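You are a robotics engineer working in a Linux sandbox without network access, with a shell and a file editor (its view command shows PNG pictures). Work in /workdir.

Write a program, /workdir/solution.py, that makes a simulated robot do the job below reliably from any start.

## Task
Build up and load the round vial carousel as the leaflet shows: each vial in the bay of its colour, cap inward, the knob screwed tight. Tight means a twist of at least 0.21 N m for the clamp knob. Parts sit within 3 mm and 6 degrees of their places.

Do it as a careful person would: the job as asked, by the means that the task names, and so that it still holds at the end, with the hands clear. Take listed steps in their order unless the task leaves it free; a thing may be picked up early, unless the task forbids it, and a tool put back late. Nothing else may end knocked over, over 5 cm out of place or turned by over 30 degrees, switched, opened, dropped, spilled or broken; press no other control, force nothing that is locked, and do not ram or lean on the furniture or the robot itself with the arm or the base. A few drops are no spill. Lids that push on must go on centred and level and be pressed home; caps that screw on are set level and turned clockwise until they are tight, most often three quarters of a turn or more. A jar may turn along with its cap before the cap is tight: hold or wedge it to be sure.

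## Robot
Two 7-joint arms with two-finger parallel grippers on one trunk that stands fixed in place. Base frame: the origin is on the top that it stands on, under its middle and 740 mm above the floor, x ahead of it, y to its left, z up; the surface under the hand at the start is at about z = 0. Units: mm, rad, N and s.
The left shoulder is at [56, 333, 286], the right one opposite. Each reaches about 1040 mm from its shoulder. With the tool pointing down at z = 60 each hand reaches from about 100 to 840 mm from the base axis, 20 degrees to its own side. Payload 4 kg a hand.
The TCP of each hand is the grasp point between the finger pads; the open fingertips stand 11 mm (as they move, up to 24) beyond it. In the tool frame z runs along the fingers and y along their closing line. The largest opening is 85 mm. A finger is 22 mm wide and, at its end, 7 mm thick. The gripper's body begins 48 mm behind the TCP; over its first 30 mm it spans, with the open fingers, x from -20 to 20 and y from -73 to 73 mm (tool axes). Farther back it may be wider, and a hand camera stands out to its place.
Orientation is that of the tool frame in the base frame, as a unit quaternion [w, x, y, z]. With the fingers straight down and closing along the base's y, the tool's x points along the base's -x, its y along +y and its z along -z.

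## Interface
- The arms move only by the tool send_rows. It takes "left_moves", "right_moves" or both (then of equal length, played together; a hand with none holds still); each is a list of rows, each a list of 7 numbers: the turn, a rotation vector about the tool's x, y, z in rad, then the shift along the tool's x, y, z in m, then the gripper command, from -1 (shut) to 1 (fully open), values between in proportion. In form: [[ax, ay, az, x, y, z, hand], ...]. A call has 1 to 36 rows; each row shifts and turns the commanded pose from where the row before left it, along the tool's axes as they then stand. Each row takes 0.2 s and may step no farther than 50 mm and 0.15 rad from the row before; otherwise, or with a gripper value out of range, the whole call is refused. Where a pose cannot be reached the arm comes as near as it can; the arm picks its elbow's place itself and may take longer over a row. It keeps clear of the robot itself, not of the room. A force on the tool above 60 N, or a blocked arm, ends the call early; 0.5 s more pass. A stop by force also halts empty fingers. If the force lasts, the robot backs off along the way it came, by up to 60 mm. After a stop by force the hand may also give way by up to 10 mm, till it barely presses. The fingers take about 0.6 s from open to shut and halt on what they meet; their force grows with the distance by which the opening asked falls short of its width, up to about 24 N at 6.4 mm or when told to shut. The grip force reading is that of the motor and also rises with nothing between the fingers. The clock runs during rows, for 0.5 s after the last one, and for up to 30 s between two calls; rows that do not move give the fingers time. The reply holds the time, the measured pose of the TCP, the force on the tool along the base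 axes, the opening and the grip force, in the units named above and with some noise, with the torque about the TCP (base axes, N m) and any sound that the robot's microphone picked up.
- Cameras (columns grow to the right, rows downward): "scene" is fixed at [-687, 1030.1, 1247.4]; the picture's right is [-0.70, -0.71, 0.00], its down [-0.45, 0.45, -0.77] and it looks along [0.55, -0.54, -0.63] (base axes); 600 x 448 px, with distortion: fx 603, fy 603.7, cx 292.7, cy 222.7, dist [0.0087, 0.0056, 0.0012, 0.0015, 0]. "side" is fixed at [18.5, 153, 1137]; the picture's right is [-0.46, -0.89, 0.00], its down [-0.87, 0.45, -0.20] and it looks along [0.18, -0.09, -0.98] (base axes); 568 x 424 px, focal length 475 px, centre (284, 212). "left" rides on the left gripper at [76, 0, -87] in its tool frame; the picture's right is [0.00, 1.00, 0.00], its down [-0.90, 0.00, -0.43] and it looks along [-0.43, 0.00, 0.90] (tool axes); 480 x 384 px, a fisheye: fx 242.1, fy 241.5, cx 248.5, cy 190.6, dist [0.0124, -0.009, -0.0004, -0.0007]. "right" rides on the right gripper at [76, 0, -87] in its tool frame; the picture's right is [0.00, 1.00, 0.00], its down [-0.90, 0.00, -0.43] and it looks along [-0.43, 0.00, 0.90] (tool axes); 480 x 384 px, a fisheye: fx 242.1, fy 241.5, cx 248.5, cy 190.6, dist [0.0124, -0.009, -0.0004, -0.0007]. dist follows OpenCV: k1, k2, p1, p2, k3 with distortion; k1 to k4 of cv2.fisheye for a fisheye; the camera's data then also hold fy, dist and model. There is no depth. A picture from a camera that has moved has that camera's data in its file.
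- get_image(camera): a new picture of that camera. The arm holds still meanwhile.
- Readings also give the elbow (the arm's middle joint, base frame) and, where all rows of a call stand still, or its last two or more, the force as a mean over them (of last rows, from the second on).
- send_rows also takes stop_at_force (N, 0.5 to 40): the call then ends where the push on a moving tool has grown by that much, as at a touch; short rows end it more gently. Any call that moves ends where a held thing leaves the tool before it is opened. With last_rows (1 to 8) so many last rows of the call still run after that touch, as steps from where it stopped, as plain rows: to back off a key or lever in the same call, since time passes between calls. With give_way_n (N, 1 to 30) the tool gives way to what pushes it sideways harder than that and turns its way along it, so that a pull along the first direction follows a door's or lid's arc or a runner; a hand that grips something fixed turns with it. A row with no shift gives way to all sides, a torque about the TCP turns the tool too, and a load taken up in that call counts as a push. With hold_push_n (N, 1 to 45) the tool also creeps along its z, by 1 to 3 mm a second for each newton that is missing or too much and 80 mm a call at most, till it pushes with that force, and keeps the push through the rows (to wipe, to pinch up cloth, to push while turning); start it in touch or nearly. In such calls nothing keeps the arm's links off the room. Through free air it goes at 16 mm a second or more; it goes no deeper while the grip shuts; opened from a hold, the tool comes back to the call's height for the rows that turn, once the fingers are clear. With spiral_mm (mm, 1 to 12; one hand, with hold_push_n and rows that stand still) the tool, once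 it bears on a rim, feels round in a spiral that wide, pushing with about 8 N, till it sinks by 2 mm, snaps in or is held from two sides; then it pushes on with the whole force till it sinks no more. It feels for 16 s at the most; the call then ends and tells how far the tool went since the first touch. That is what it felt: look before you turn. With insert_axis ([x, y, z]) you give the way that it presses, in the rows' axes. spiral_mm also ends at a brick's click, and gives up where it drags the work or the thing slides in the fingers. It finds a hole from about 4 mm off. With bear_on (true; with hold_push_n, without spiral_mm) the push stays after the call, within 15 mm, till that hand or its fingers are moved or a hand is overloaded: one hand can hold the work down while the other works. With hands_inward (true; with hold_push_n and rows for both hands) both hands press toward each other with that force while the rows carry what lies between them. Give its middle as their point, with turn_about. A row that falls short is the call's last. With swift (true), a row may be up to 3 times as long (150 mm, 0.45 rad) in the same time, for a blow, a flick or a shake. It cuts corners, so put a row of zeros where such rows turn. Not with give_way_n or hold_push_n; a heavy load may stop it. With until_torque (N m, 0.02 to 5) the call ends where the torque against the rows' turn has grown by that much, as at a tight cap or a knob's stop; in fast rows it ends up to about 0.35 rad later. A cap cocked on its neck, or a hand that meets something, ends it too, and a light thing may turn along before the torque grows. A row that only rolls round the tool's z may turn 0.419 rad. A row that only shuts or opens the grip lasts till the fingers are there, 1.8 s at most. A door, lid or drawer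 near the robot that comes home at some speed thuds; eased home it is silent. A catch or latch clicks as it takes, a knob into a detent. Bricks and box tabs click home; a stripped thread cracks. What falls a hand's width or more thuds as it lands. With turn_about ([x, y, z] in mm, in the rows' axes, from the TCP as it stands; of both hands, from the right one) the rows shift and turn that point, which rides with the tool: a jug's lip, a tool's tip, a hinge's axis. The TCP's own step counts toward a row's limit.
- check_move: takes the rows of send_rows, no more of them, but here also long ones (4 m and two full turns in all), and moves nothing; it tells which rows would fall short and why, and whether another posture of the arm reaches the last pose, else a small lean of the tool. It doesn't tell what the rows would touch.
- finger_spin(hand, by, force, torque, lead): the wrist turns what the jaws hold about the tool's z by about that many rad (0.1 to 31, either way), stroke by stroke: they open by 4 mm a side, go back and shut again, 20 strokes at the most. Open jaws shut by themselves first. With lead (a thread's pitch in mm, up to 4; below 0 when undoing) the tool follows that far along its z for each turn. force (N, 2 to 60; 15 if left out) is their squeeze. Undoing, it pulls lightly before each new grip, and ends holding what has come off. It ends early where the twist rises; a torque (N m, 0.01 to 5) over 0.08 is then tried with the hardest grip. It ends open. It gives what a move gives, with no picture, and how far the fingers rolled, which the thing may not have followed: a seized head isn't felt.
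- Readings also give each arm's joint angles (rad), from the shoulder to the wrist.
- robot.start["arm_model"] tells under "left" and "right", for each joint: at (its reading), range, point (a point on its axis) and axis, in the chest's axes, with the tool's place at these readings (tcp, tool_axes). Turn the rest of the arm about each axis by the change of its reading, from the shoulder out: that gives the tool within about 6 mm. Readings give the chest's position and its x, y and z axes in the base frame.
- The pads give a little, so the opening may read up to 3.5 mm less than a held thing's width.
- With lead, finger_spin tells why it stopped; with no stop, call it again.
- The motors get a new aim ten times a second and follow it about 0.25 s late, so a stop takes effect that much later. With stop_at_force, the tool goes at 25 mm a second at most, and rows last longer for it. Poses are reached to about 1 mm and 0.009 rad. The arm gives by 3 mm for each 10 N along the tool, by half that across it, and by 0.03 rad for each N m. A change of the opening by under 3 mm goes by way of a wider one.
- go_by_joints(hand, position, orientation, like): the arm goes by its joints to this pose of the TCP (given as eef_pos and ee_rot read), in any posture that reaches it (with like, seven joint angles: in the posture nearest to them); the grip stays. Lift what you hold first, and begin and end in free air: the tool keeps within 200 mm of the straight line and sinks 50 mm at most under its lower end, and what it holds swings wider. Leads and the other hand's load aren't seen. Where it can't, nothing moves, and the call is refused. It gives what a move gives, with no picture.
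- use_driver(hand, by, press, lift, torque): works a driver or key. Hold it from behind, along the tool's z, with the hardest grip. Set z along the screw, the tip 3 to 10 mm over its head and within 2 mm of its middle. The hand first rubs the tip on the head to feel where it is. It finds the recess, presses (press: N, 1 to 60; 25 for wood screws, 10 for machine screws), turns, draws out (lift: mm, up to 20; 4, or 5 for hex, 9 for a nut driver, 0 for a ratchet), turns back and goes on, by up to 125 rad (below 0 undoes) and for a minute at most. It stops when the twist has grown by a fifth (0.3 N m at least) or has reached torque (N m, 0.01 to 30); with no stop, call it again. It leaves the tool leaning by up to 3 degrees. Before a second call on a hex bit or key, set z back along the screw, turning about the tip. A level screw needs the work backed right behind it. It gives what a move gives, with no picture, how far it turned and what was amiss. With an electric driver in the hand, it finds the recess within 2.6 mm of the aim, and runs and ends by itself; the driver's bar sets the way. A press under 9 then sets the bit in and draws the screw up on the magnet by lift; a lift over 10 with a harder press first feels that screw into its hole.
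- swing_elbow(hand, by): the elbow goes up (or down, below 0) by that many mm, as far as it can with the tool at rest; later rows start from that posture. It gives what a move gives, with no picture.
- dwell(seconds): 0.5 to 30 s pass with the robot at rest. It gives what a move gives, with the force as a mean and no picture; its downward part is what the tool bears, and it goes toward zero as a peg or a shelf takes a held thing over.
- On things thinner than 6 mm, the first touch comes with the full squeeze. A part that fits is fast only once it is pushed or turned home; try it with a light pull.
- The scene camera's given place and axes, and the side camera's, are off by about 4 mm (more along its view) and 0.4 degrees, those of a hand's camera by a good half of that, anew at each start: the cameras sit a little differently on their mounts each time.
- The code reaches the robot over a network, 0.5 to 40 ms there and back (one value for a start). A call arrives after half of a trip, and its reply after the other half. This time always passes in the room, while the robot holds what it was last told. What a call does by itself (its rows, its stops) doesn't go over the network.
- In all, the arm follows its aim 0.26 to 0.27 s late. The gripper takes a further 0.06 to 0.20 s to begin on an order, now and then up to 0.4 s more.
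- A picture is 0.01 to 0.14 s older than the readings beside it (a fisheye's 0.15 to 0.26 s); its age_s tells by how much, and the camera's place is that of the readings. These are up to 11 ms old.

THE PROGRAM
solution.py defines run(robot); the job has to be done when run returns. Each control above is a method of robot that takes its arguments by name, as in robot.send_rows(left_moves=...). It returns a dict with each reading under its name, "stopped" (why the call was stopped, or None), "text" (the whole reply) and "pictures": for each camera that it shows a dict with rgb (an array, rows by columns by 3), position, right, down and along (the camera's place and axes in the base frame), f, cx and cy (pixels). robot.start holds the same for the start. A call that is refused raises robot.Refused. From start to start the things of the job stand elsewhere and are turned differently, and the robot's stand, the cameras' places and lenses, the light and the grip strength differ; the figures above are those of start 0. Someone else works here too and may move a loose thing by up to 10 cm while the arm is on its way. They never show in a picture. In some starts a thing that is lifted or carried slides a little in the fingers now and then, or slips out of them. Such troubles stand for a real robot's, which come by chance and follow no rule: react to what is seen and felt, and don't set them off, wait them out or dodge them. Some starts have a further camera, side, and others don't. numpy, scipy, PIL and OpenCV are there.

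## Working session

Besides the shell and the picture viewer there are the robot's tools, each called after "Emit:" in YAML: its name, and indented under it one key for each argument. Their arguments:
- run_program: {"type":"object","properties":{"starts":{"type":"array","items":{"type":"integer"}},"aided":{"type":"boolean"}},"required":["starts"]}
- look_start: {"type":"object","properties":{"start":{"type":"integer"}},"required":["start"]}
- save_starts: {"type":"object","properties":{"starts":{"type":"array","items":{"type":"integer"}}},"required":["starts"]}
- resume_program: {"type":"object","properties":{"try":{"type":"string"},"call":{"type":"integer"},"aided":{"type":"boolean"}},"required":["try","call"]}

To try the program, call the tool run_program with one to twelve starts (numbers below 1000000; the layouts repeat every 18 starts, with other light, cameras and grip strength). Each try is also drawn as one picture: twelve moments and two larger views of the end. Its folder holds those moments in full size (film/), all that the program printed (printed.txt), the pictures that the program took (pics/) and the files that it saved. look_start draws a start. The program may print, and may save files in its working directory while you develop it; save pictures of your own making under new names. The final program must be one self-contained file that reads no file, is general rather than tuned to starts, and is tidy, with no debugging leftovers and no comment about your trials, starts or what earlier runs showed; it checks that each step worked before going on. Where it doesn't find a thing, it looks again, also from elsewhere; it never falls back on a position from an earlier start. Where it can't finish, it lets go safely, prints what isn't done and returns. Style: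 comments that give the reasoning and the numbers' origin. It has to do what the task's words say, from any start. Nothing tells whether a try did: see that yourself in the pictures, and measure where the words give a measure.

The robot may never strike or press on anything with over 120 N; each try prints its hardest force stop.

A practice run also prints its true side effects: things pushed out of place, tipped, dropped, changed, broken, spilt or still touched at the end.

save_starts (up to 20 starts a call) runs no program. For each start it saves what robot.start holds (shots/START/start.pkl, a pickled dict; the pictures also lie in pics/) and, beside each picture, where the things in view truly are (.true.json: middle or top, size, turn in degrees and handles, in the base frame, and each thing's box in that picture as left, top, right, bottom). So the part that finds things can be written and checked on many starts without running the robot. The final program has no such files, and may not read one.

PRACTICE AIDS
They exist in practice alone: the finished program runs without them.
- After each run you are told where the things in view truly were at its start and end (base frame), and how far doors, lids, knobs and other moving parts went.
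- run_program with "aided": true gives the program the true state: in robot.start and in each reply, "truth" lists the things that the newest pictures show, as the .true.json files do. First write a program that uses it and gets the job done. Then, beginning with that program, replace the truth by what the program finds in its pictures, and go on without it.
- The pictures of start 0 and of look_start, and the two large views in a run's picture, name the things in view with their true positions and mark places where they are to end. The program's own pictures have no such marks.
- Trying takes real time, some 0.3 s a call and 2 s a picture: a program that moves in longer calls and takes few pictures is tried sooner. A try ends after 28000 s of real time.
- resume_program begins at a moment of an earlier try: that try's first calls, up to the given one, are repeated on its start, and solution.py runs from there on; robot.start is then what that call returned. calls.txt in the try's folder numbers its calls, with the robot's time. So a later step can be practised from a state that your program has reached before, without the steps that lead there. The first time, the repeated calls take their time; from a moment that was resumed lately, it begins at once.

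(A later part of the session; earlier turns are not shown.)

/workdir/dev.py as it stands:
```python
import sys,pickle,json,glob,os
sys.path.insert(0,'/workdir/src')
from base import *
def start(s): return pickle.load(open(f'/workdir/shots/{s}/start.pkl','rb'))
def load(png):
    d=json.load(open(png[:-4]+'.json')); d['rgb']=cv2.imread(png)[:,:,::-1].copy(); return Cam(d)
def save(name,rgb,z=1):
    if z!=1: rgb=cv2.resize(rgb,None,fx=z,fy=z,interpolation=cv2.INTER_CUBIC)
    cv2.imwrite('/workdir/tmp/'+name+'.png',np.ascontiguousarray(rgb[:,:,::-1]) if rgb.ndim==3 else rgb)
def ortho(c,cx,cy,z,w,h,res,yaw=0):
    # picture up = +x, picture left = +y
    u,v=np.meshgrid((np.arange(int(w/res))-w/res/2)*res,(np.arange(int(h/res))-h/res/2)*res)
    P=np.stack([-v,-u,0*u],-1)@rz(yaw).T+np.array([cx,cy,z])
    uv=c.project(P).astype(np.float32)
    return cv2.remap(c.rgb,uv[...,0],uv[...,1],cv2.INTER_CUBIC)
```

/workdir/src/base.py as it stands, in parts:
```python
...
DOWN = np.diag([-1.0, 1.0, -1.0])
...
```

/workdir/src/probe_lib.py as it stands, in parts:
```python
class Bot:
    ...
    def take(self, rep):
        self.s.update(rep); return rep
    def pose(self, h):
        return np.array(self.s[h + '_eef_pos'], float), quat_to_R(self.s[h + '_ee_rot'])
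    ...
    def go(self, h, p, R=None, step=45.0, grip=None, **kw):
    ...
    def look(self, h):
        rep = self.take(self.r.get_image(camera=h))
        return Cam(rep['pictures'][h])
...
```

View /workdir/tmp/l1.png

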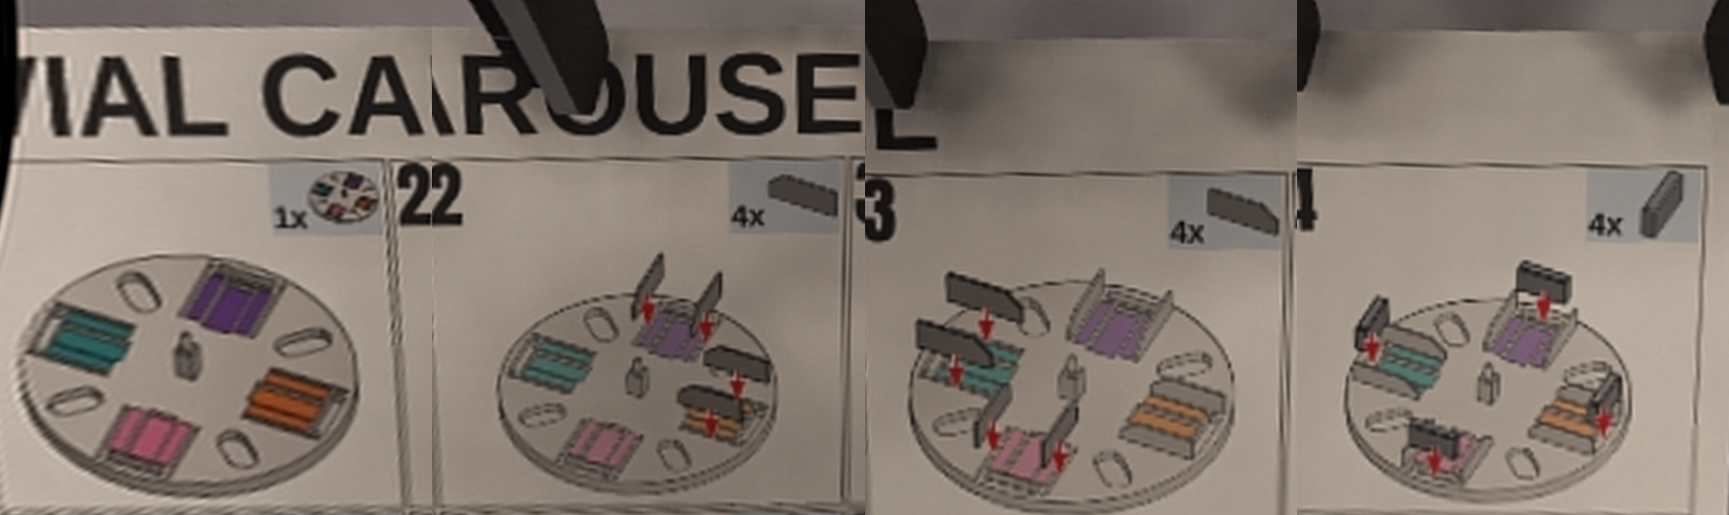

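View /workdir/tmp/l2.png

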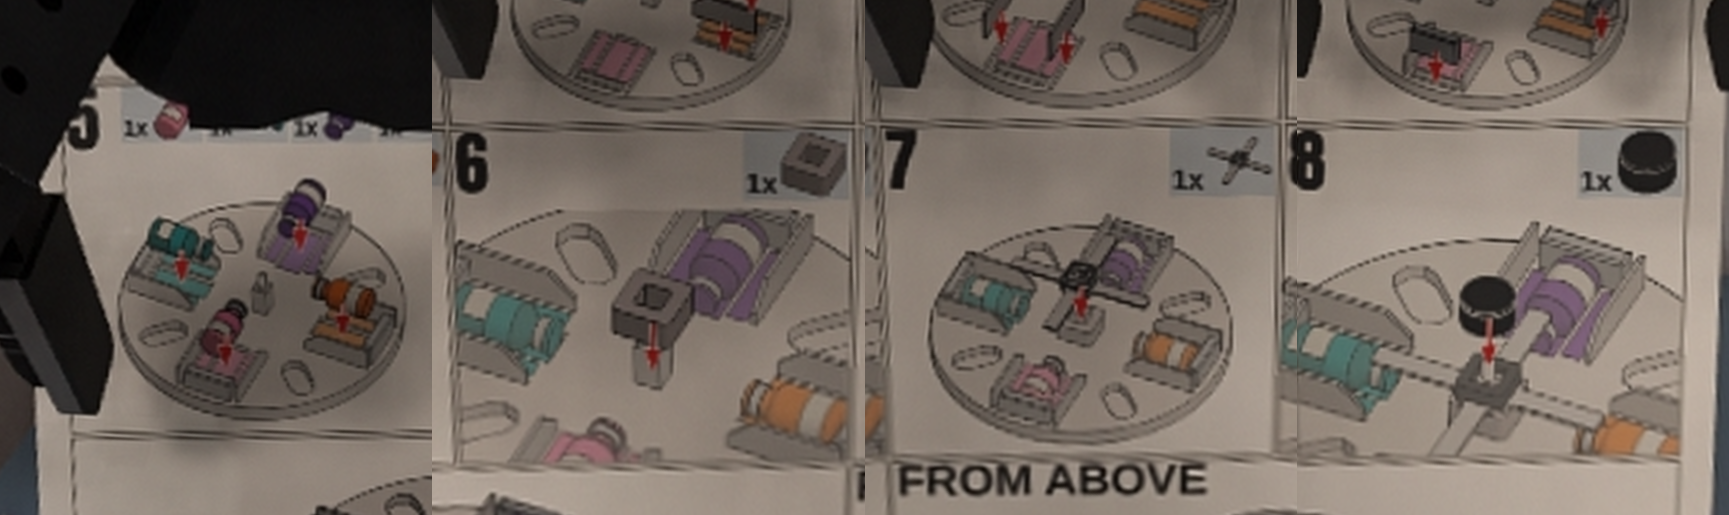

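View /workdir/tmp/l3.png

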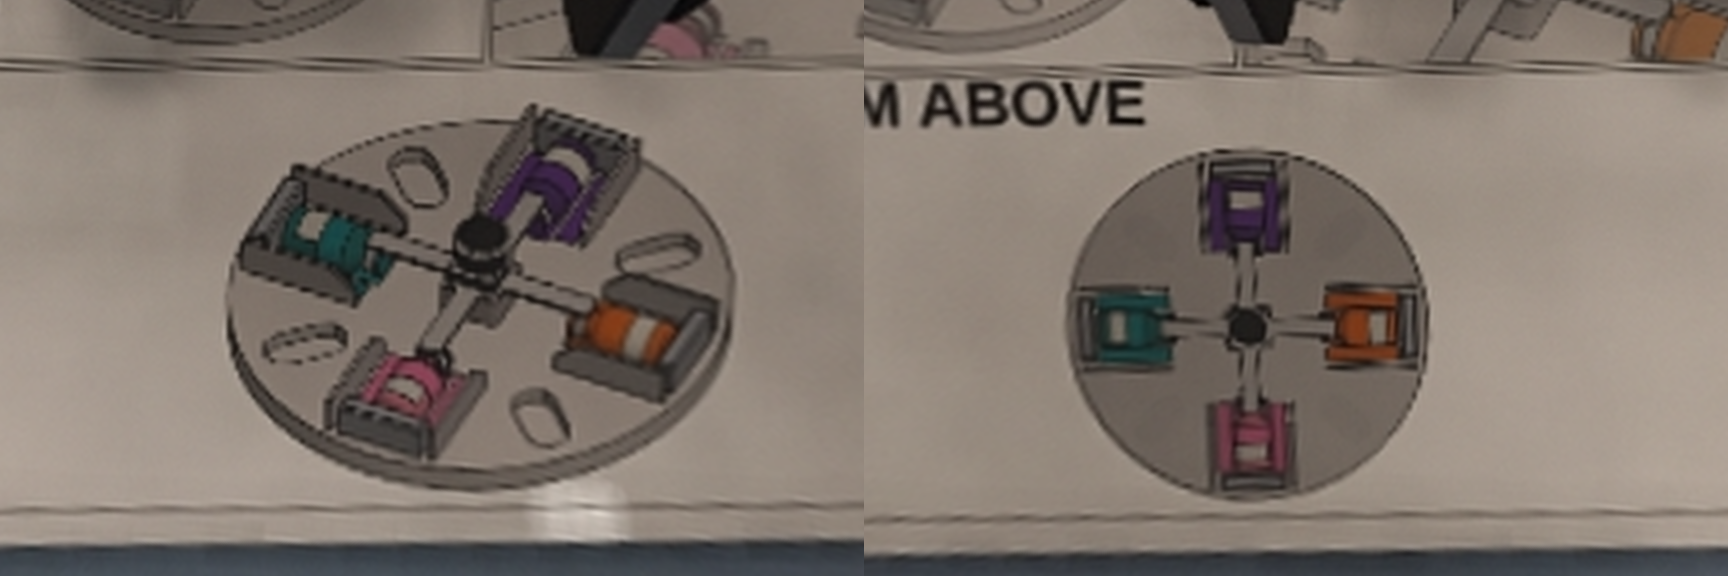

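```bash
cd /workdir; python3 -c "
from dev import *
def L(n,c='right'): return load(f'runs/002_start0/pics/{n:03d}_{c}.png')
def mont(ims,z=1.8,nc=2):
    ims=[cv2.resize(i,None,fx=z,fy=z,interpolation=cv2.INTER_CUBIC) for i in ims]
    return np.vstack([np.hstack(ims[i:i+nc]) for i in range(0,len(ims),nc)])
save('m1',mont([L(n).rgb[:300] for n in (32,34,36,41)]))
save('m2',mont([L(n).rgb[:300] for n in (43,45,47,50)]))
save('m3',mont([L(52).rgb[:300]]+[L(n,'left').rgb[:300] for n in (56,58,60)]))
"
```

```text
(no output)
```

View /workdir/tmp/m1.png

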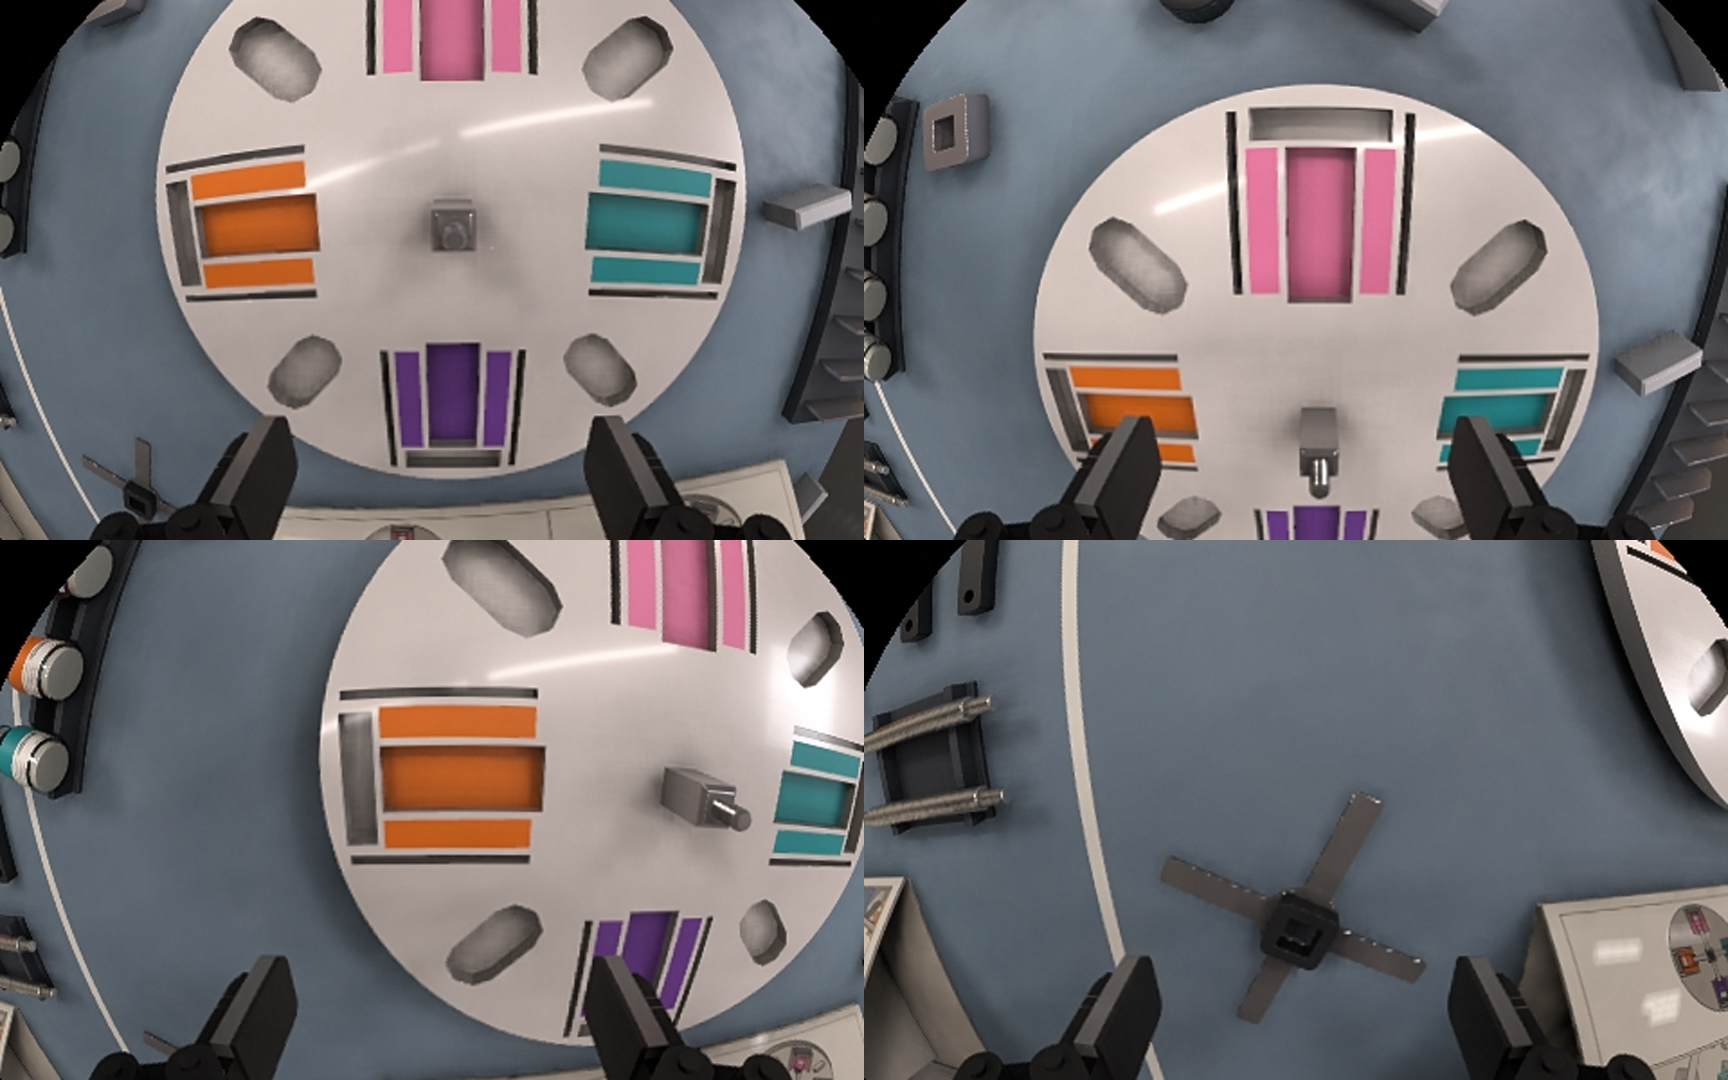

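View /workdir/tmp/m2.png

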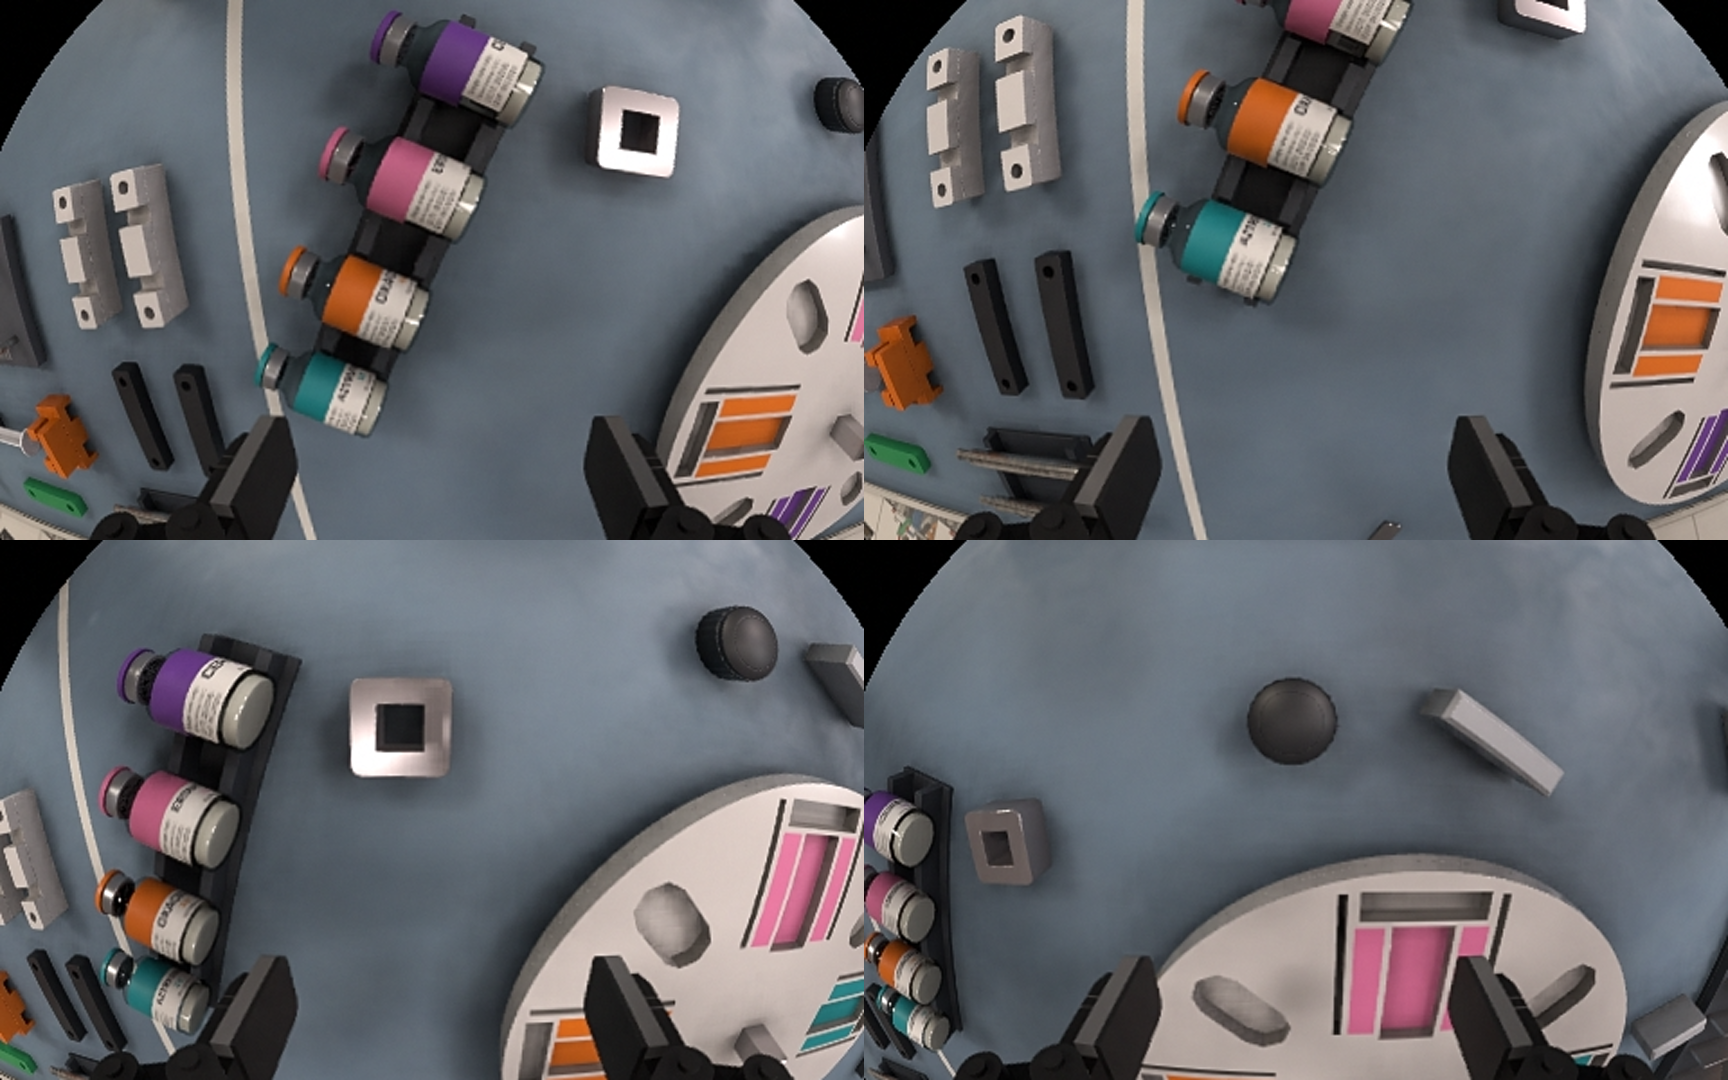

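View /workdir/tmp/m3.png

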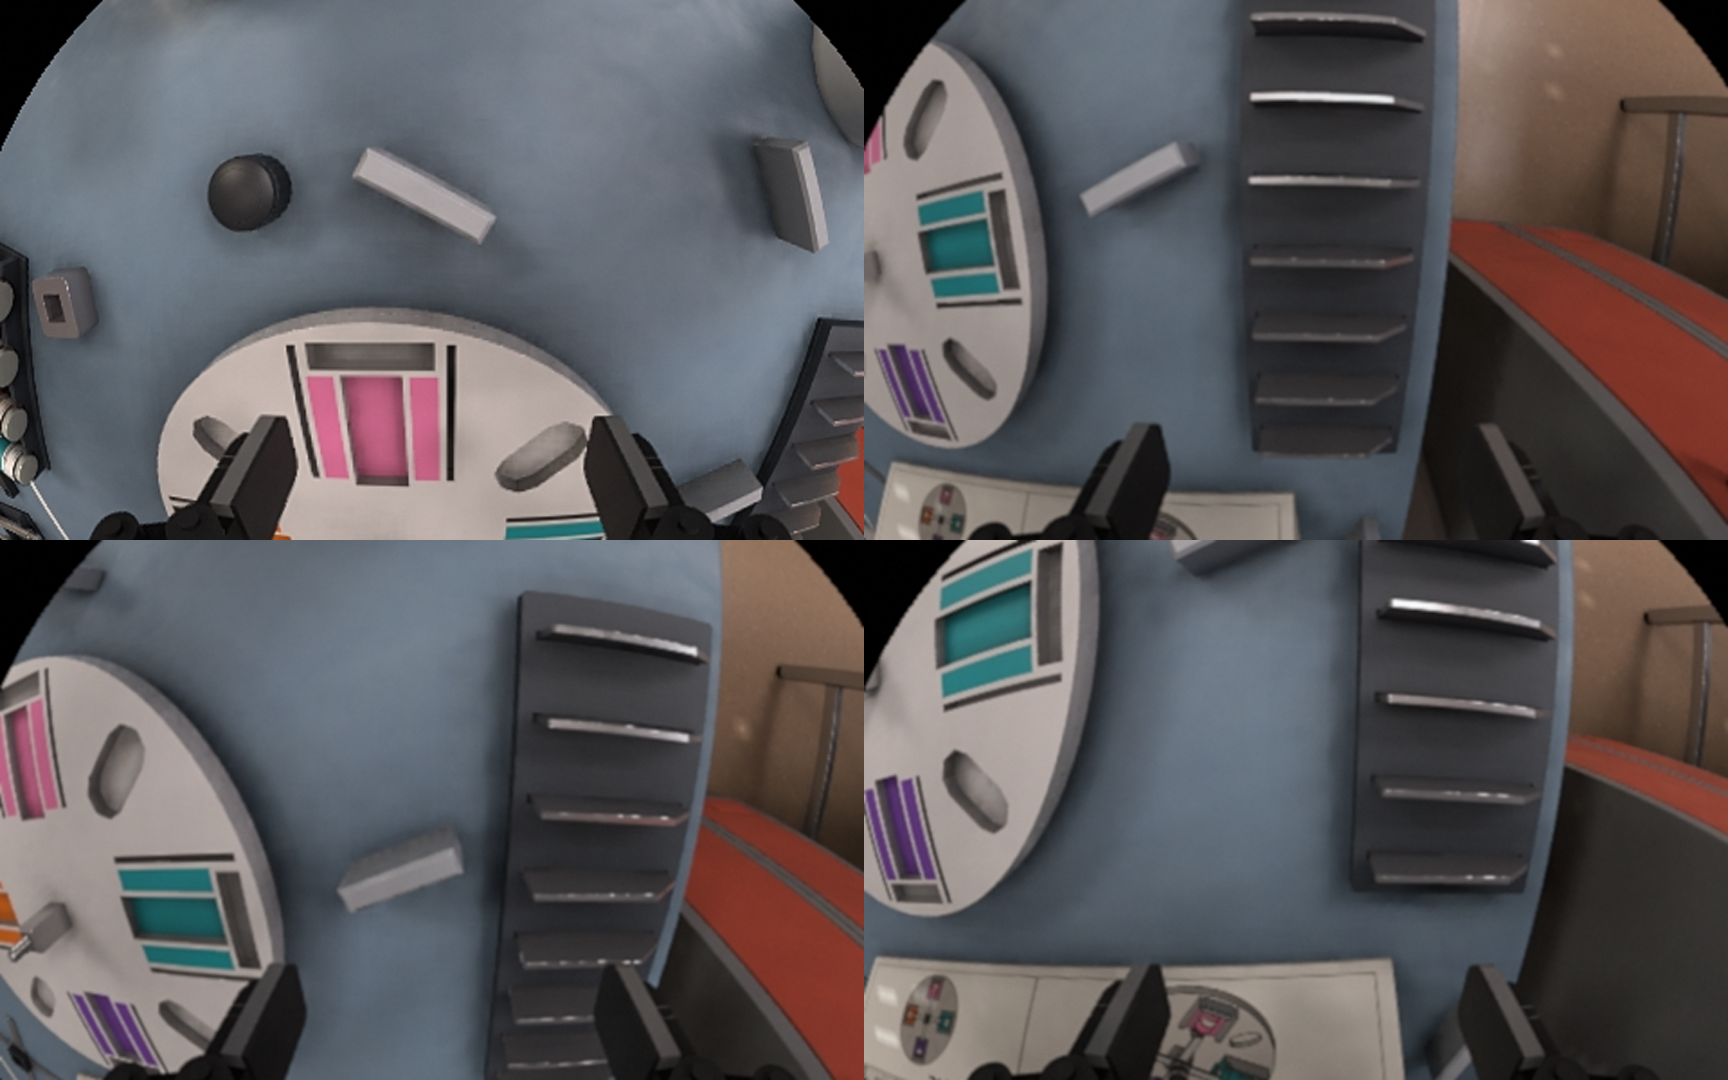

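```bash
cd /workdir; cat >> dev.py <<'E'
def grid(im,cx,cy,res,step=10,col=(255,255,0)):
    im=im.copy(); h,w=im.shape[:2]
    for k in range(-40,41):
        u=int(round(w/2-k*step/res)); v=int(round(h/2-k*step/res))
        if 0<=u<w: cv2.line(im,(u,0),(u,10),col,1); cv2.putText(im,str(k*step),(u-10,22),0,0.35,col,1)
        if 0<=v<h: cv2.line(im,(0,v),(10,v),col,1); cv2.putText(im,str(k*step),(12,v+4),0,0.35,col,1)
    return im
def mont(ims,z=1.8,nc=2):
    ims=[cv2.resize(i,None,fx=z,fy=z,interpolation=cv2.INTER_CUBIC) if z!=1 else i for i in ims]
    while len(ims)%nc: ims.append(ims[0]*0)
    return np.vstack([np.hstack(ims[i:i+nc]) for i in range(0,len(ims),nc)])
E
python3 -c "
from dev import *
def L(n,c='right'): return load(f'runs/002_start0/pics/{n:03d}_{c}.png')
a,b,c=L(32),L(34),L(36)
for z in (18,20,21,22,23,24,25,26,28):
    A,B,C=[cv2.cvtColor(ortho(k,330,20,z,160,160,0.5),cv2.COLOR_RGB2GRAY).astype(np.float32) for k in (a,b,c)]
    w=cv2.createHanningWindow(A.shape[::-1],cv2.CV_32F)
    print(z,cv2.phaseCorrelate(A.copy(),B.copy(),w),cv2.phaseCorrelate(A.copy(),C.copy(),w))
"
```

```text
18 ((1.989346240697273, -4.111501546370903), 0.8735955700278282) ((-12.876112488652808, -3.3485208246306115), 0.8534053929522634)
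20 ((1.9313707198905377, -1.932268085366104), 0.8811205968260765) ((-10.741179750034178, -3.2651697778391906), 0.8568540766090155)
21 ((1.8271483415469163, -0.7987581761089757), 0.8709879618883133) ((-9.618453223195928, -3.2983313277366335), 0.8491439482569695)
22 ((1.899993292379662, 0.25213585879043876), 0.8466398522816598) ((-8.52881200339425, -3.277418222438911), 0.8598260688781738)
23 ((1.814132896019089, 1.3270127120147208), 0.823379635810852) ((-7.438789737104656, -3.2406618983840474), 0.8543212495744228)
24 ((1.7812325950770855, 2.4204930110320504), 0.8275481171905994) ((-6.321109536063943, -3.191335236974851), 0.853818222284317)
25 ((1.7509465753851998, 3.646844774933612), 0.806223568469286) ((-5.350041636523002, -3.25787228802335), 0.8758117626607418)
26 ((1.6483537215787862, 4.634043300081316), 0.7734125672280788) ((-4.254343372152363, -3.250184905431439), 0.8848483169078827)
28 ((1.6190126709850574, 6.767400651665753), 0.8012467305362224) ((-2.114808800948566, -3.2134228135066962), 0.8700356170535087)
```

```bash
cd /workdir; cat > src/p2.py <<'E'
def run(robot):
    b = Bot(robot)
    def show(tag, h='right'):
        p, R = b.pose(h); print('   ', tag, p, np.round(Rot.from_matrix(R @ DOWN.T).as_rotvec(), 4), b.s['time'], b.s[h + '_joint angles'])
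    b.go('left', [330, 420, 380])
    for p in ([400, 60, 130], [300, 60, 110], [400, -40, 110]):
        b.go('right', p, DOWN); show('after')
        for i in range(3):
            b.take(robot.dwell(seconds=0.5)); show('dwell')
        b.look('right'); show('look')
        for i in range(2):
            b.take(robot.send_rows(right_moves=[[0] * 6 + [1]])); show('zero')
        for i in range(3):
            b.go('right', p, DOWN); show('again')
        b.take(robot.dwell(seconds=0.5)); show('dwell')
        b.look('right')
    for i in range(6):
        b.take(robot.send_rows(right_moves=[[0, 0, 0, 0, 0.0003, 0, 1]])); show('0.3 y')
    for i in range(6):
        b.take(robot.send_rows(right_moves=[[0, 0, 0, 0, -0.0003, 0, 1]])); show('-0.3 y')
    for i in range(4):
        b.take(robot.send_rows(right_moves=[[0, 0, 0, 0, 0.02 * (-1) ** i, 0, 1]] * 3)); show('60 y')
    for i in range(4):
        b.take(robot.send_rows(right_moves=[[0, 0, 0, 0, 0.02 * (-1) ** i, 0, 1]] * 3 + [[0] * 6 + [1]] * 3)); show('60 y + zeros')
    print(robot.check_move(right_moves=[[0, 0, 3.0, 0, 0, 0, 1]]))
    print(robot.check_move(right_moves=[[0, 0, -3.0, 0, 0, 0, 1]]))
    print(robot.check_move(right_moves=[[0, 0, 0, 0.3, 0, 0, 1]]))
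    print({k: v for k, v in b.s.items() if k not in ('pictures', 'arm_model', 'text', 'truth')})
E
cat src/base.py src/probe_lib.py src/p2.py > solution.py
```

```text
(no output)
```

Emit:
run_program:
  starts: [0]
  aided: true

```text
start 0: the program ran to its end; ended at 48 s after 60 calls; force stops 0; side effects: none; picture: runs/003_start0/film.png
truly, at the start (base frame, mm): bay fin middle [232.0, 361.0, 22.0], turned -91.0 degrees; bay fin middle [266.0, 360.0, 22.0], turned -91.0 degrees; bay fin middle [300.0, 360.0, 22.0], turned -91.0 degrees; bay fin middle [334.0, 360.0, 22.0], turned -91.0 degrees; bay fin middle [368.0, 359.0, 22.0], turned -91.0 degrees; bay fin middle [402.0, 359.0, 22.0], turned -91.0 degrees; bay fin middle [436.0, 358.0, 22.0], turned -91.0 degrees; bay fin middle [470.0, 358.0, 22.0], turned -91.0 degrees; end stop middle [159.0, 86.0, 17.0], turned 151.0 degrees; end stop middle [330.0, 270.0, 17.0], turned 22.0 degrees; end stop middle [583.0, 383.0, 17.0], turned 68.0 degrees; end stop middle [144.0, 258.0, 17.0], turned 120.0 degrees; orange cap vial middle [272.0, -244.0, 27.0], turned 156.0 degrees; purple cap vial middle [179.0, -202.0, 27.0], turned -24.0 degrees; teal cap vial middle [318.0, -264.0, 27.0], turned 156.0 degrees; pink cap vial middle [225.0, -222.0, 27.0], turned -24.0 degrees
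truly, at the end (base frame, mm): bay fin middle [232.0, 361.0, 22.0], turned -91.0 degrees; bay fin middle [266.0, 360.0, 22.0], turned -91.0 degrees; bay fin middle [300.0, 360.0, 22.0], turned -91.0 degrees; bay fin middle [334.0, 360.0, 22.0], turned -91.0 degrees; bay fin middle [368.0, 359.0, 22.0], turned -91.0 degrees; bay fin middle [402.0, 359.0, 22.0], turned -91.0 degrees; bay fin middle [436.0, 358.0, 22.0], turned -91.0 degrees; bay fin middle [470.0, 358.0, 22.0], turned -91.0 degrees; end stop middle [159.0, 86.0, 17.0], turned 151.0 degrees; end stop middle [330.0, 270.0, 17.0], turned 22.0 degrees; end stop middle [583.0, 383.0, 17.0], turned 68.0 degrees; end stop middle [144.0, 258.0, 17.0], turned 120.0 degrees; orange cap vial middle [272.0, -244.0, 27.0], turned 156.0 degrees; purple cap vial middle [179.0, -202.0, 27.0], turned -24.0 degrees; teal cap vial middle [318.0, -264.0, 27.0], turned 156.0 degrees; pink cap vial middle [225.0, -222.0, 27.0], turned -24.0 degrees
bay fin', 'centre': [402.0, 359.0, 22.0], 'size': [72.0, 3.0, 34.0], 'yaw': -91.0, 'tilt': 0, 'foot_top_z': [5.0, 39.0]}, {'name': 'bay fin', 'centre': [436.0, 358.0, 22.0], 'size': [72.0, 3.0, 34.0], 'yaw': -91.0, 'tilt': 0, 'foot_top_z': [5.0, 39.0]}, {'name': 'bay fin', 'centre': [470.0, 358.0, 22.0], 'size': [72.0, 3.0, 34.0], 'yaw': -91.0, 'tilt': 0, 'foot_top_z': [5.0, 39.0]}, {'name': 'end stop', 'centre': [159.0, 86.0, 17.0], 'size': [12.0, 52.0, 33.0], 'yaw': 151.0, 'tilt': 0, 'foot_top_z': [0.0, 33.0]}, {'name': 'end stop', 'centre': [330.0, 270.0, 17.0], 'size': [12.0, 52.0, 33.0], 'yaw': 22.0, 'tilt': 0, 'foot_top_z': [0.0, 33.0]}, {'name': 'end stop', 'centre': [583.0, 383.0, 17.0], 'size': [12.0, 52.0, 33.0], 'yaw': 68.0, 'tilt': 0, 'foot_top_z': [0.0, 33.0]}, {'name':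 'end stop', 'centre': [144.0, 258.0, 17.0], 'size': [12.0, 52.0, 33.0], 'yaw': 120.0, 'tilt': 0, 'foot_top_z': [0.0, 33.0]}, {'name': 'orange cap vial', 'centre': [272.0, -244.0, 27.0], 'size': [30.0, 30.0, 60.0], 'yaw': 156.0, 'tilt': 90, 'foot_top_z': [11.0, 43.0]}, {'name': 'purple cap vial', 'centre': [179.0, -202.0, 27.0], 'size': [30.0, 30.0, 60.0], 'yaw': -24.0, 'tilt': 90, 'foot_top_z': [11.0, 43.0]}, {'name': 'teal cap vial', 'centre': [318.0, -264.0, 27.0], 'size': [30.0, 30.0, 60.0], 'yaw': 156.0, 'tilt': 90, 'foot_top_z': [11.0, 43.0]}, {'name': 'pink cap vial', 'centre': [225.0, -222.0, 27.0], 'size': [30.0, 30.0, 60.0], 'yaw': -24.0, 'tilt': 90, 'foot_top_z': [11.0, 43.0]}], 'pictures': {}}
{'stopped': None, 'time': 48.4, 'left_eef_pos': [327.8, 422.8, 381.8], 'left_ee_rot': [0.001, -0.001, 1.0, 0.0], 'left_ft_force': [-0.8, 0.4, -0.5], 'left_wrist_torque': [-0.01, 0.03, 0.01], 'left_width': 85.2, 'left_grip_force': 0.0, 'left_joint angles': [-1.56, 0.585, -2.007, 1.665, 0.531, 1.723, 2.71], 'left_elbow': [45.1, 556.3, 641.0], 'right_eef_pos': [399.8, -40.4, 111.7], 'right_ee_rot': [0.0, 0.003, 1.0, 0.0], 'right_ft_force': [0.1, 0.3, 0.6], 'right_wrist_torque': [-0.02, 0.0, 0.0], 'right_width': 85.2, 'right_grip_force': 0.0, 'right_joint angles': [0.66, 0.562, -0.065, 1.791, 0.049, 0.791, 2.388], 'right_elbow': [238.7, -196.1, 641.4], 'chest position': [0.1, 0.0, 285.8], 'chest axes': [[1.0, 0.0, 0.0], [0.0, 1.0, 0.0], [0.0, 0.0, 1.0]], "left joints allow a turn about the tool's z of": [0.698, -6.283], "right joints allow a turn about the tool's z of": [6.283, -1.571], 'left_mean force': [-0.14, 0.22, -0.11], 'right_mean force': [-0.04, -0.06, 0.07], 'taken': ''}
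```

```bash
cd /workdir; cat runs/003_start0/printed.txt | cut -c1-900
```

```text
left go [330. 420. 380.] err [-2.5  3.1  1.8] [-0.004 -0.004 -0.   ] F [1.2, 0.6, -0.2] w 85.2 t 1.4 []
right go [400.  60. 130.] err [-2.8 -0.7  2.2] [-0.002  0.     0.002] F [-0.4, 0.9, -0.6] w 85.2 t 2.7 []
    after [397.2  59.3 132.2] [-0.002  0.     0.002] 2.7 [0.824, 0.658, -0.052, 1.515, 0.04, 0.972, 2.255]
    dwell [397.7  58.8 131.9] [0.    0.    0.002] 3.7 [0.82, 0.656, -0.054, 1.518, 0.04, 0.969, 2.257]
    dwell [397.7  58.8 131.9] [0.    0.    0.002] 4.7 [0.82, 0.656, -0.054, 1.518, 0.04, 0.969, 2.257]
    dwell [397.7  58.8 131.9] [0.    0.    0.002] 5.7 [0.82, 0.656, -0.054, 1.518, 0.04, 0.969, 2.257]
    look [397.7  58.8 131.9] [0.    0.    0.002] 5.7 [0.82, 0.656, -0.054, 1.518, 0.04, 0.969, 2.257]
    zero [397.7  58.8 131.9] [0.    0.    0.002] 6.5 [0.82, 0.656, -0.054, 1.518, 0.04, 0.969, 2.257]
    zero [397.7  58.8 131.9] [0.    0.    0.002] 7.2 [0.82, 0.656, -0.054, 1.518, 0.04, 0.969, 2.257]
right go [400.  60. 130.] err [ 0.2  0.1 -0.2] [0. 0. 0.] F [0.4, 0.1, 0.4] w 85.2 t 7.9 []
    again [400.2  60.1 129.8] [0. 0. 0.] 7.9 [0.819, 0.665, -0.054, 1.51, 0.04, 0.967, 2.258]
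right go [400.  60. 130.] err [ 0.   0.1 -0.3] [0. 0. 0.] F [0.4, -0.1, 0.3] w 85.2 t 8.6 []
    again [400.   60.1 129.7] [0. 0. 0.] 8.6 [0.819, 0.665, -0.054, 1.511, 0.04, 0.967, 2.258]
right go [400.  60. 130.] err [ 0.9  0.8 -0.3] [0. 0. 0.] F [0.0, -0.4, -0.3] w 85.2 t 9.4 []
    again [400.9  60.8 129.7] [0. 0. 0.] 9.4 [0.819, 0.667, -0.054, 1.508, 0.04, 0.969, 2.258]
    dwell [400.9  60.8 129.7] [0. 0. 0.] 10.4 [0.819, 0.667, -0.054, 1.508, 0.04, 0.969, 2.258]
right go [300.  60. 110.] err [-0.9 -1.5 -2.2] [ 0.    -0.004  0.   ] F [-1.2, 0.6, 0.3] w 85.2 t 11.5 []
    after [299.1  58.5 107.8] [ 0.    -0.004  0.   ] 11.5 [0.986, 0.583, -0.045, 1.763, 0.038, 0.794, 2.089]
    dwell [299.5  58.5 107.7] [0. 0. 0.] 12.5 [0.983, 0.585, -0.049, 1.759, 0.037, 0.798, 2.093]
    dwell [299.5  58.5 107.7] [0. 0. 0.] 13.5 [0.983, 0.585, -0.049, 1.759, 0.037, 0.798, 2.093]
    dwell [299.5  58.5 107.7] [0. 0. 0.] 14.5 [0.983, 0.585, -0.049, 1.759, 0.037, 0.798, 2.093]
    look [299.5  58.5 107.7] [0. 0. 0.] 14.5 [0.983, 0.585, -0.049, 1.759, 0.037, 0.798, 2.093]
    zero [299.5  58.5 107.7] [0. 0. 0.] 15.3 [0.983, 0.585, -0.049, 1.759, 0.037, 0.798, 2.093]
    zero [299.5  58.5 107.7] [0. 0. 0.] 16.0 [0.983, 0.585, -0.049, 1.759, 0.037, 0.798, 2.093]
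right go [300.  60. 110.] err [0.6 1.2 0.9] [0.    0.    0.002] F [0.5, 0.0, 0.2] w 85.2 t 16.7 []
    again [300.6  61.2 110.9] [0.    0.    0.002] 16.7 [0.983, 0.585, -0.049, 1.747, 0.038, 0.81, 2.093]
right go [300.  60. 110.] err [ 0.   0.4 -0.1] [0. 0. 0.] F [-0.2, -0.8, 1.0] w 85.2 t 17.5 []
    again [300.   60.4 109.9] [0. 0. 0.] 17.5 [0.984, 0.585, -0.049, 1.752, 0.038, 0.806, 2.091]
right go [300.  60. 110.] err [ 1.3  0.6 -0.3] [0. 0. 0.] F [0.2, 1.2, -0.3] w 85.2 t 18.2 []
    again [301.3  60.6 109.7] [0. 0. 0.] 18.2 [0.981, 0.586, -0.051, 1.749, 0.038, 0.806, 2.094]
    dwell [301.2  60.6 109.7] [0. 0. 0.] 19.2 [0.981, 0.586, -0.049, 1.749, 0.038, 0.806, 2.093]
right go [400. -40. 110.] err [-0.7 -2.1 -0.7] [ 0.002  0.002 -0.006] F [1.4, -0.7, -0.8] w 85.2 t 20.5 []
    after [399.3 -42.1 109.3] [ 0.002  0.002 -0.006] 20.5 [0.646, 0.564, -0.077, 1.798, 0.054, 0.782, 2.388]
    dwell [399.5 -41.9 109.7] [ 0.     0.    -0.006] 21.5 [0.649, 0.564, -0.075, 1.796, 0.058, 0.784, 2.382]
    dwell [399.5 -41.9 109.7] [ 0.     0.    -0.006] 22.5 [0.649, 0.564, -0.075, 1.796, 0.058, 0.784, 2.382]
    dwell [399.5 -41.9 109.7] [ 0.     0.    -0.006] 23.6 [0.649, 0.564, -0.075, 1.796, 0.058, 0.784, 2.382]
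    look [399.5 -41.9 109.7] [ 0.     0.    -0.006] 23.6 [0.649, 0.564, -0.075, 1.796, 0.058, 0.784, 2.382]
    zero [399.5 -41.9 109.7] [ 0.     0.    -0.006] 24.3 [0.649, 0.564, -0.075, 1.796, 0.058, 0.784, 2.382]
    zero [399.5 -41.9 109.7] [ 0.     0.    -0.006] 25.0 [0.649, 0.564, -0.075, 1.796, 0.058, 0.784, 2.382]
right go [400. -40. 110.] err [ 0.9  0.4 -0.1] [0.    0.    0.004] F [0.5, 0.9, 0.2] w 85.2 t 25.8 []
    again [400.9 -39.6 109.9] [0.    0.    0.004] 25.8 [0.649, 0.569, -0.079, 1.787, 0.059, 0.789, 2.388]
right go [400. -40. 110.] err [-0.3  0.5 -0.1] [0.    0.    0.004] F [-0.2, -0.4, -1.1] w 85.2 t 26.5 []
    again [399.7 -39.5 109.9] [0.    0.    0.004] 26.5 [0.651, 0.567, -0.079, 1.791, 0.059, 0.787, 2.386]
right go [400. -40. 110.] err [-0.2  0.4  1. ] [ 0.     0.    -0.006] F [-0.3, -0.7, -0.9] w 85.2 t 27.2 []
    again [399.8 -39.6 111. ] [ 0.     0.    -0.006] 27.2 [0.653, 0.564, -0.077, 1.789, 0.058, 0.791, 2.377]
    dwell [399.8 -39.7 110.9] [ 0.     0.    -0.006] 28.2 [0.653, 0.565, -0.077, 1.789, 0.058, 0.789, 2.379]
    0.3 y [399.8 -39.7 110.9] [ 0.     0.    -0.006] 28.9 [0.653, 0.565, -0.077, 1.789, 0.058, 0.789, 2.379]
    0.3 y [399.  -40.5 110.5] [-0.002  0.    -0.006] 29.7 [0.653, 0.564, -0.077, 1.792, 0.059, 0.787, 2.379]
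    0.3 y [398.3 -39.2 112. ] [ 0.     0.    -0.006] 30.4 [0.654, 0.562, -0.077, 1.792, 0.059, 0.791, 2.375]
    0.3 y [399.5 -39.8 111.8] [-0.002  0.    -0.006] 31.1 [0.651, 0.564, -0.077, 1.789, 0.059, 0.792, 2.377]
    0.3 y [399.4 -38.6 111.6] [ 0.     0.    -0.006] 31.9 [0.672, 0.564, -0.051, 1.787, 0.038, 0.792, 2.395]
    0.3 y [399.6 -38.7 110.3] [ 0.     0.    -0.006] 32.6 [0.672, 0.565, -0.051, 1.789, 0.04, 0.789, 2.393]
    -0.3 y [399.6 -38.7 110.4] [ 0.     0.    -0.006] 33.3 [0.672, 0.565, -0.051, 1.789, 0.04, 0.789, 2.393]
    -0.3 y [399.4 -38.6 111.4] [ 0.     0.    -0.006] 34.0 [0.672, 0.564, -0.052, 1.789, 0.04, 0.792, 2.393]
    -0.3 y [399.5 -38.6 111.4] [ 0.     0.    -0.006] 34.8 [0.672, 0.564, -0.052, 1.789, 0.04, 0.792, 2.393]
    -0.3 y [400.1 -39.6 111.4] [ 0.     0.    -0.006] 35.5 [0.668, 0.564, -0.052, 1.787, 0.04, 0.792, 2.396]
    -0.3 y [400.1 -39.6 111.4] [ 0.     0.    -0.006] 36.2 [0.668, 0.564, -0.052, 1.787, 0.04, 0.792, 2.395]
    -0.3 y [400.1 -39.6 111.4] [ 0.     0.    -0.006] 37.0 [0.668, 0.564, -0.052, 1.787, 0.04, 0.792, 2.395]
    60 y [397.8  20.2 112.3] [-0.002  0.    -0.006] 38.1 [0.763, 0.632, -0.061, 1.646, 0.051, 0.866, 2.292]
    60 y [398.1 -39.4 111.4] [ 0.002  0.    -0.006] 39.2 [0.668, 0.56, -0.056, 1.796, 0.04, 0.785, 2.393]
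    60 y [398.4  19.9 112.8] [-0.002  0.    -0.006] 40.3 [0.759, 0.632, -0.065, 1.644, 0.052, 0.869, 2.292]
    60 y [398.9 -41.5 110.6] [ 0.002  0.    -0.006] 41.5 [0.66, 0.56, -0.059, 1.798, 0.044, 0.784, 2.395]
    60 y + zeros [400.1  18.  109.6] [ 0.     0.    -0.006] 43.2 [0.75, 0.637, -0.068, 1.649, 0.054, 0.859, 2.295]
    60 y + zeros [401.3 -40.5 109.5] [ 0.     0.    -0.006] 44.9 [0.66, 0.567, -0.061, 1.789, 0.047, 0.787, 2.393]
    60 y + zeros [399.7  19.5 112.3] [-0.002  0.    -0.006] 46.6 [0.75, 0.634, -0.072, 1.642, 0.056, 0.867, 2.292]
    60 y + zeros [399.8 -40.4 111.7] [ 0.     0.    -0.006] 48.4 [0.66, 0.562, -0.065, 1.791, 0.049, 0.791, 2.388]
{'stopped': None, 'text': 'every row is in reach', 'every row is in reach': '', 'truth': [{'name': 'bay fin', 'centre': [232.0, 361.0, 22.0], 'size': [72.0, 3.0, 34.0], 'yaw': -91.0, 'tilt': 0, 'foot_top_z': [5.0, 39.0]}, {'name': 'bay fin', 'centre': [266.0, 360.0, 22.0], 'size': [72.0, 3.0, 34.0], 'yaw': -91.0, 'tilt': 0, 'foot_top_z': [5.0, 39.0]}, {'name': 'bay fin', 'centre': [300.0, 360.0, 22.0], 'size': [72.0, 3.0, 34.0], 'yaw': -91.0, 'tilt': 0, 'foot_top_z': [5.0, 39.0]}, {'name': 'bay fin', 'centre': [334.0, 360.0, 22.0], 'size': [72.0, 3.0, 34.0], 'yaw': -91.0, 'tilt': 0, 'foot_top_z': [5.0, 39.0]}, {'name': 'bay fin', 'centre': [368.0, 359.0, 22.0], 'size': [72.0, 3.0, 34.0], 'yaw': -91.0, 'tilt': 0, 'foot_top_z': [5.0, 39.0]}, {'name': 'bay fin', 'centre': [402.0, 359.0, 22.0], 'size': [72.0, 3.0, 34.0], 'yaw': -91.0, 'tilt': 0, 'foot_top_z': [5.0, 39.0]}, {'name': 'bay fin'
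{'stopped': None, 'text': 'right hand would fall short: row 1 (row 1: joint 6, 7 at its end (1 is at the shoulder); short by 2.0 mm and 1.204 rad; another posture of the arm reaches the last pose)', 'right hand would fall short': 'row 1 (row 1: joint 6, 7 at its end (1 is at the shoulder); short by 2.0 mm and 1.204 rad; another posture of the arm reaches the last pose)', 'truth': [{'name': 'bay fin', 'centre': [232.0, 361.0, 22.0], 'size': [72.0, 3.0, 34.0], 'yaw': -91.0, 'tilt': 0, 'foot_top_z': [5.0, 39.0]}, {'name': 'bay fin', 'centre': [266.0, 360.0, 22.0], 'size': [72.0, 3.0, 34.0], 'yaw': -91.0, 'tilt': 0, 'foot_top_z': [5.0, 39.0]}, {'name': 'bay fin', 'centre': [300.0, 360.0, 22.0], 'size': [72.0, 3.0, 34.0], 'yaw': -91.0, 'tilt': 0, 'foot_top_z': [5.0, 39.0]}, {'name': 'bay fin', 'centre': [334.0, 360.0, 22.0], 'size': [72.0, 3.0, 34.0], 'yaw': -91.0, 'tilt': 0, 'foot_top_z': [5
{'stopped': None, 'text': 'every row is in reach', 'every row is in reach': '', 'truth': [{'name': 'bay fin', 'centre': [232.0, 361.0, 22.0], 'size': [72.0, 3.0, 34.0], 'yaw': -91.0, 'tilt': 0, 'foot_top_z': [5.0, 39.0]}, {'name': 'bay fin', 'centre': [266.0, 360.0, 22.0], 'size': [72.0, 3.0, 34.0], 'yaw': -91.0, 'tilt': 0, 'foot_top_z': [5.0, 39.0]}, {'name': 'bay fin', 'centre': [300.0, 360.0, 22.0], 'size': [72.0, 3.0, 34.0], 'yaw': -91.0, 'tilt': 0, 'foot_top_z': [5.0, 39.0]}, {'name': 'bay fin', 'centre': [334.0, 360.0, 22.0], 'size': [72.0, 3.0, 34.0], 'yaw': -91.0, 'tilt': 0, 'foot_top_z': [5.0, 39.0]}, {'name': 'bay fin', 'centre': [368.0, 359.0, 22.0], 'size': [72.0, 3.0, 34.0], 'yaw': -91.0, 'tilt': 0, 'foot_top_z': [5.0, 39.0]}, {'name': 'bay fin', 'centre': [402.0, 359.0, 22.0], 'size': [72.0, 3.0, 34.0], 'yaw': -91.0, 'tilt': 0, 'foot_top_z': [5.0, 39.0]}, {'name': 'bay fin'
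{'stopped': None, 'time': 48.4, 'left_eef_pos': [327.8, 422.8, 381.8], 'left_ee_rot': [0.001, -0.001, 1.0, 0.0], 'left_ft_force': [-0.8, 0.4, -0.5], 'left_wrist_torque': [-0.01, 0.03, 0.01], 'left_width': 85.2, 'left_grip_force': 0.0, 'left_joint angles': [-1.56, 0.585, -2.007, 1.665, 0.531, 1.723, 2.71], 'left_elbow': [45.1, 556.3, 641.0], 'right_eef_pos': [399.8, -40.4, 111.7], 'right_ee_rot': [0.0, 0.003, 1.0, 0.0], 'right_ft_force': [0.1, 0.3, 0.6], 'right_wrist_torque': [-0.02, 0.0, 0.0], 'right_width': 85.2, 'right_grip_force': 0.0, 'right_joint angles': [0.66, 0.562, -0.065, 1.791, 0.049, 0.791, 2.388], 'right_elbow': [238.7, -196.1, 641.4], 'chest position': [0.1, 0.0, 285.8], 'chest axes': [[1.0, 0.0, 0.0], [0.0, 1.0, 0.0], [0.0, 0.0, 1.0]], "left joints allow a turn about the tool's z of": [0.698, -6.283], "right joints allow a turn about the tool's z of": [6.283, -1.571], 'lef
```

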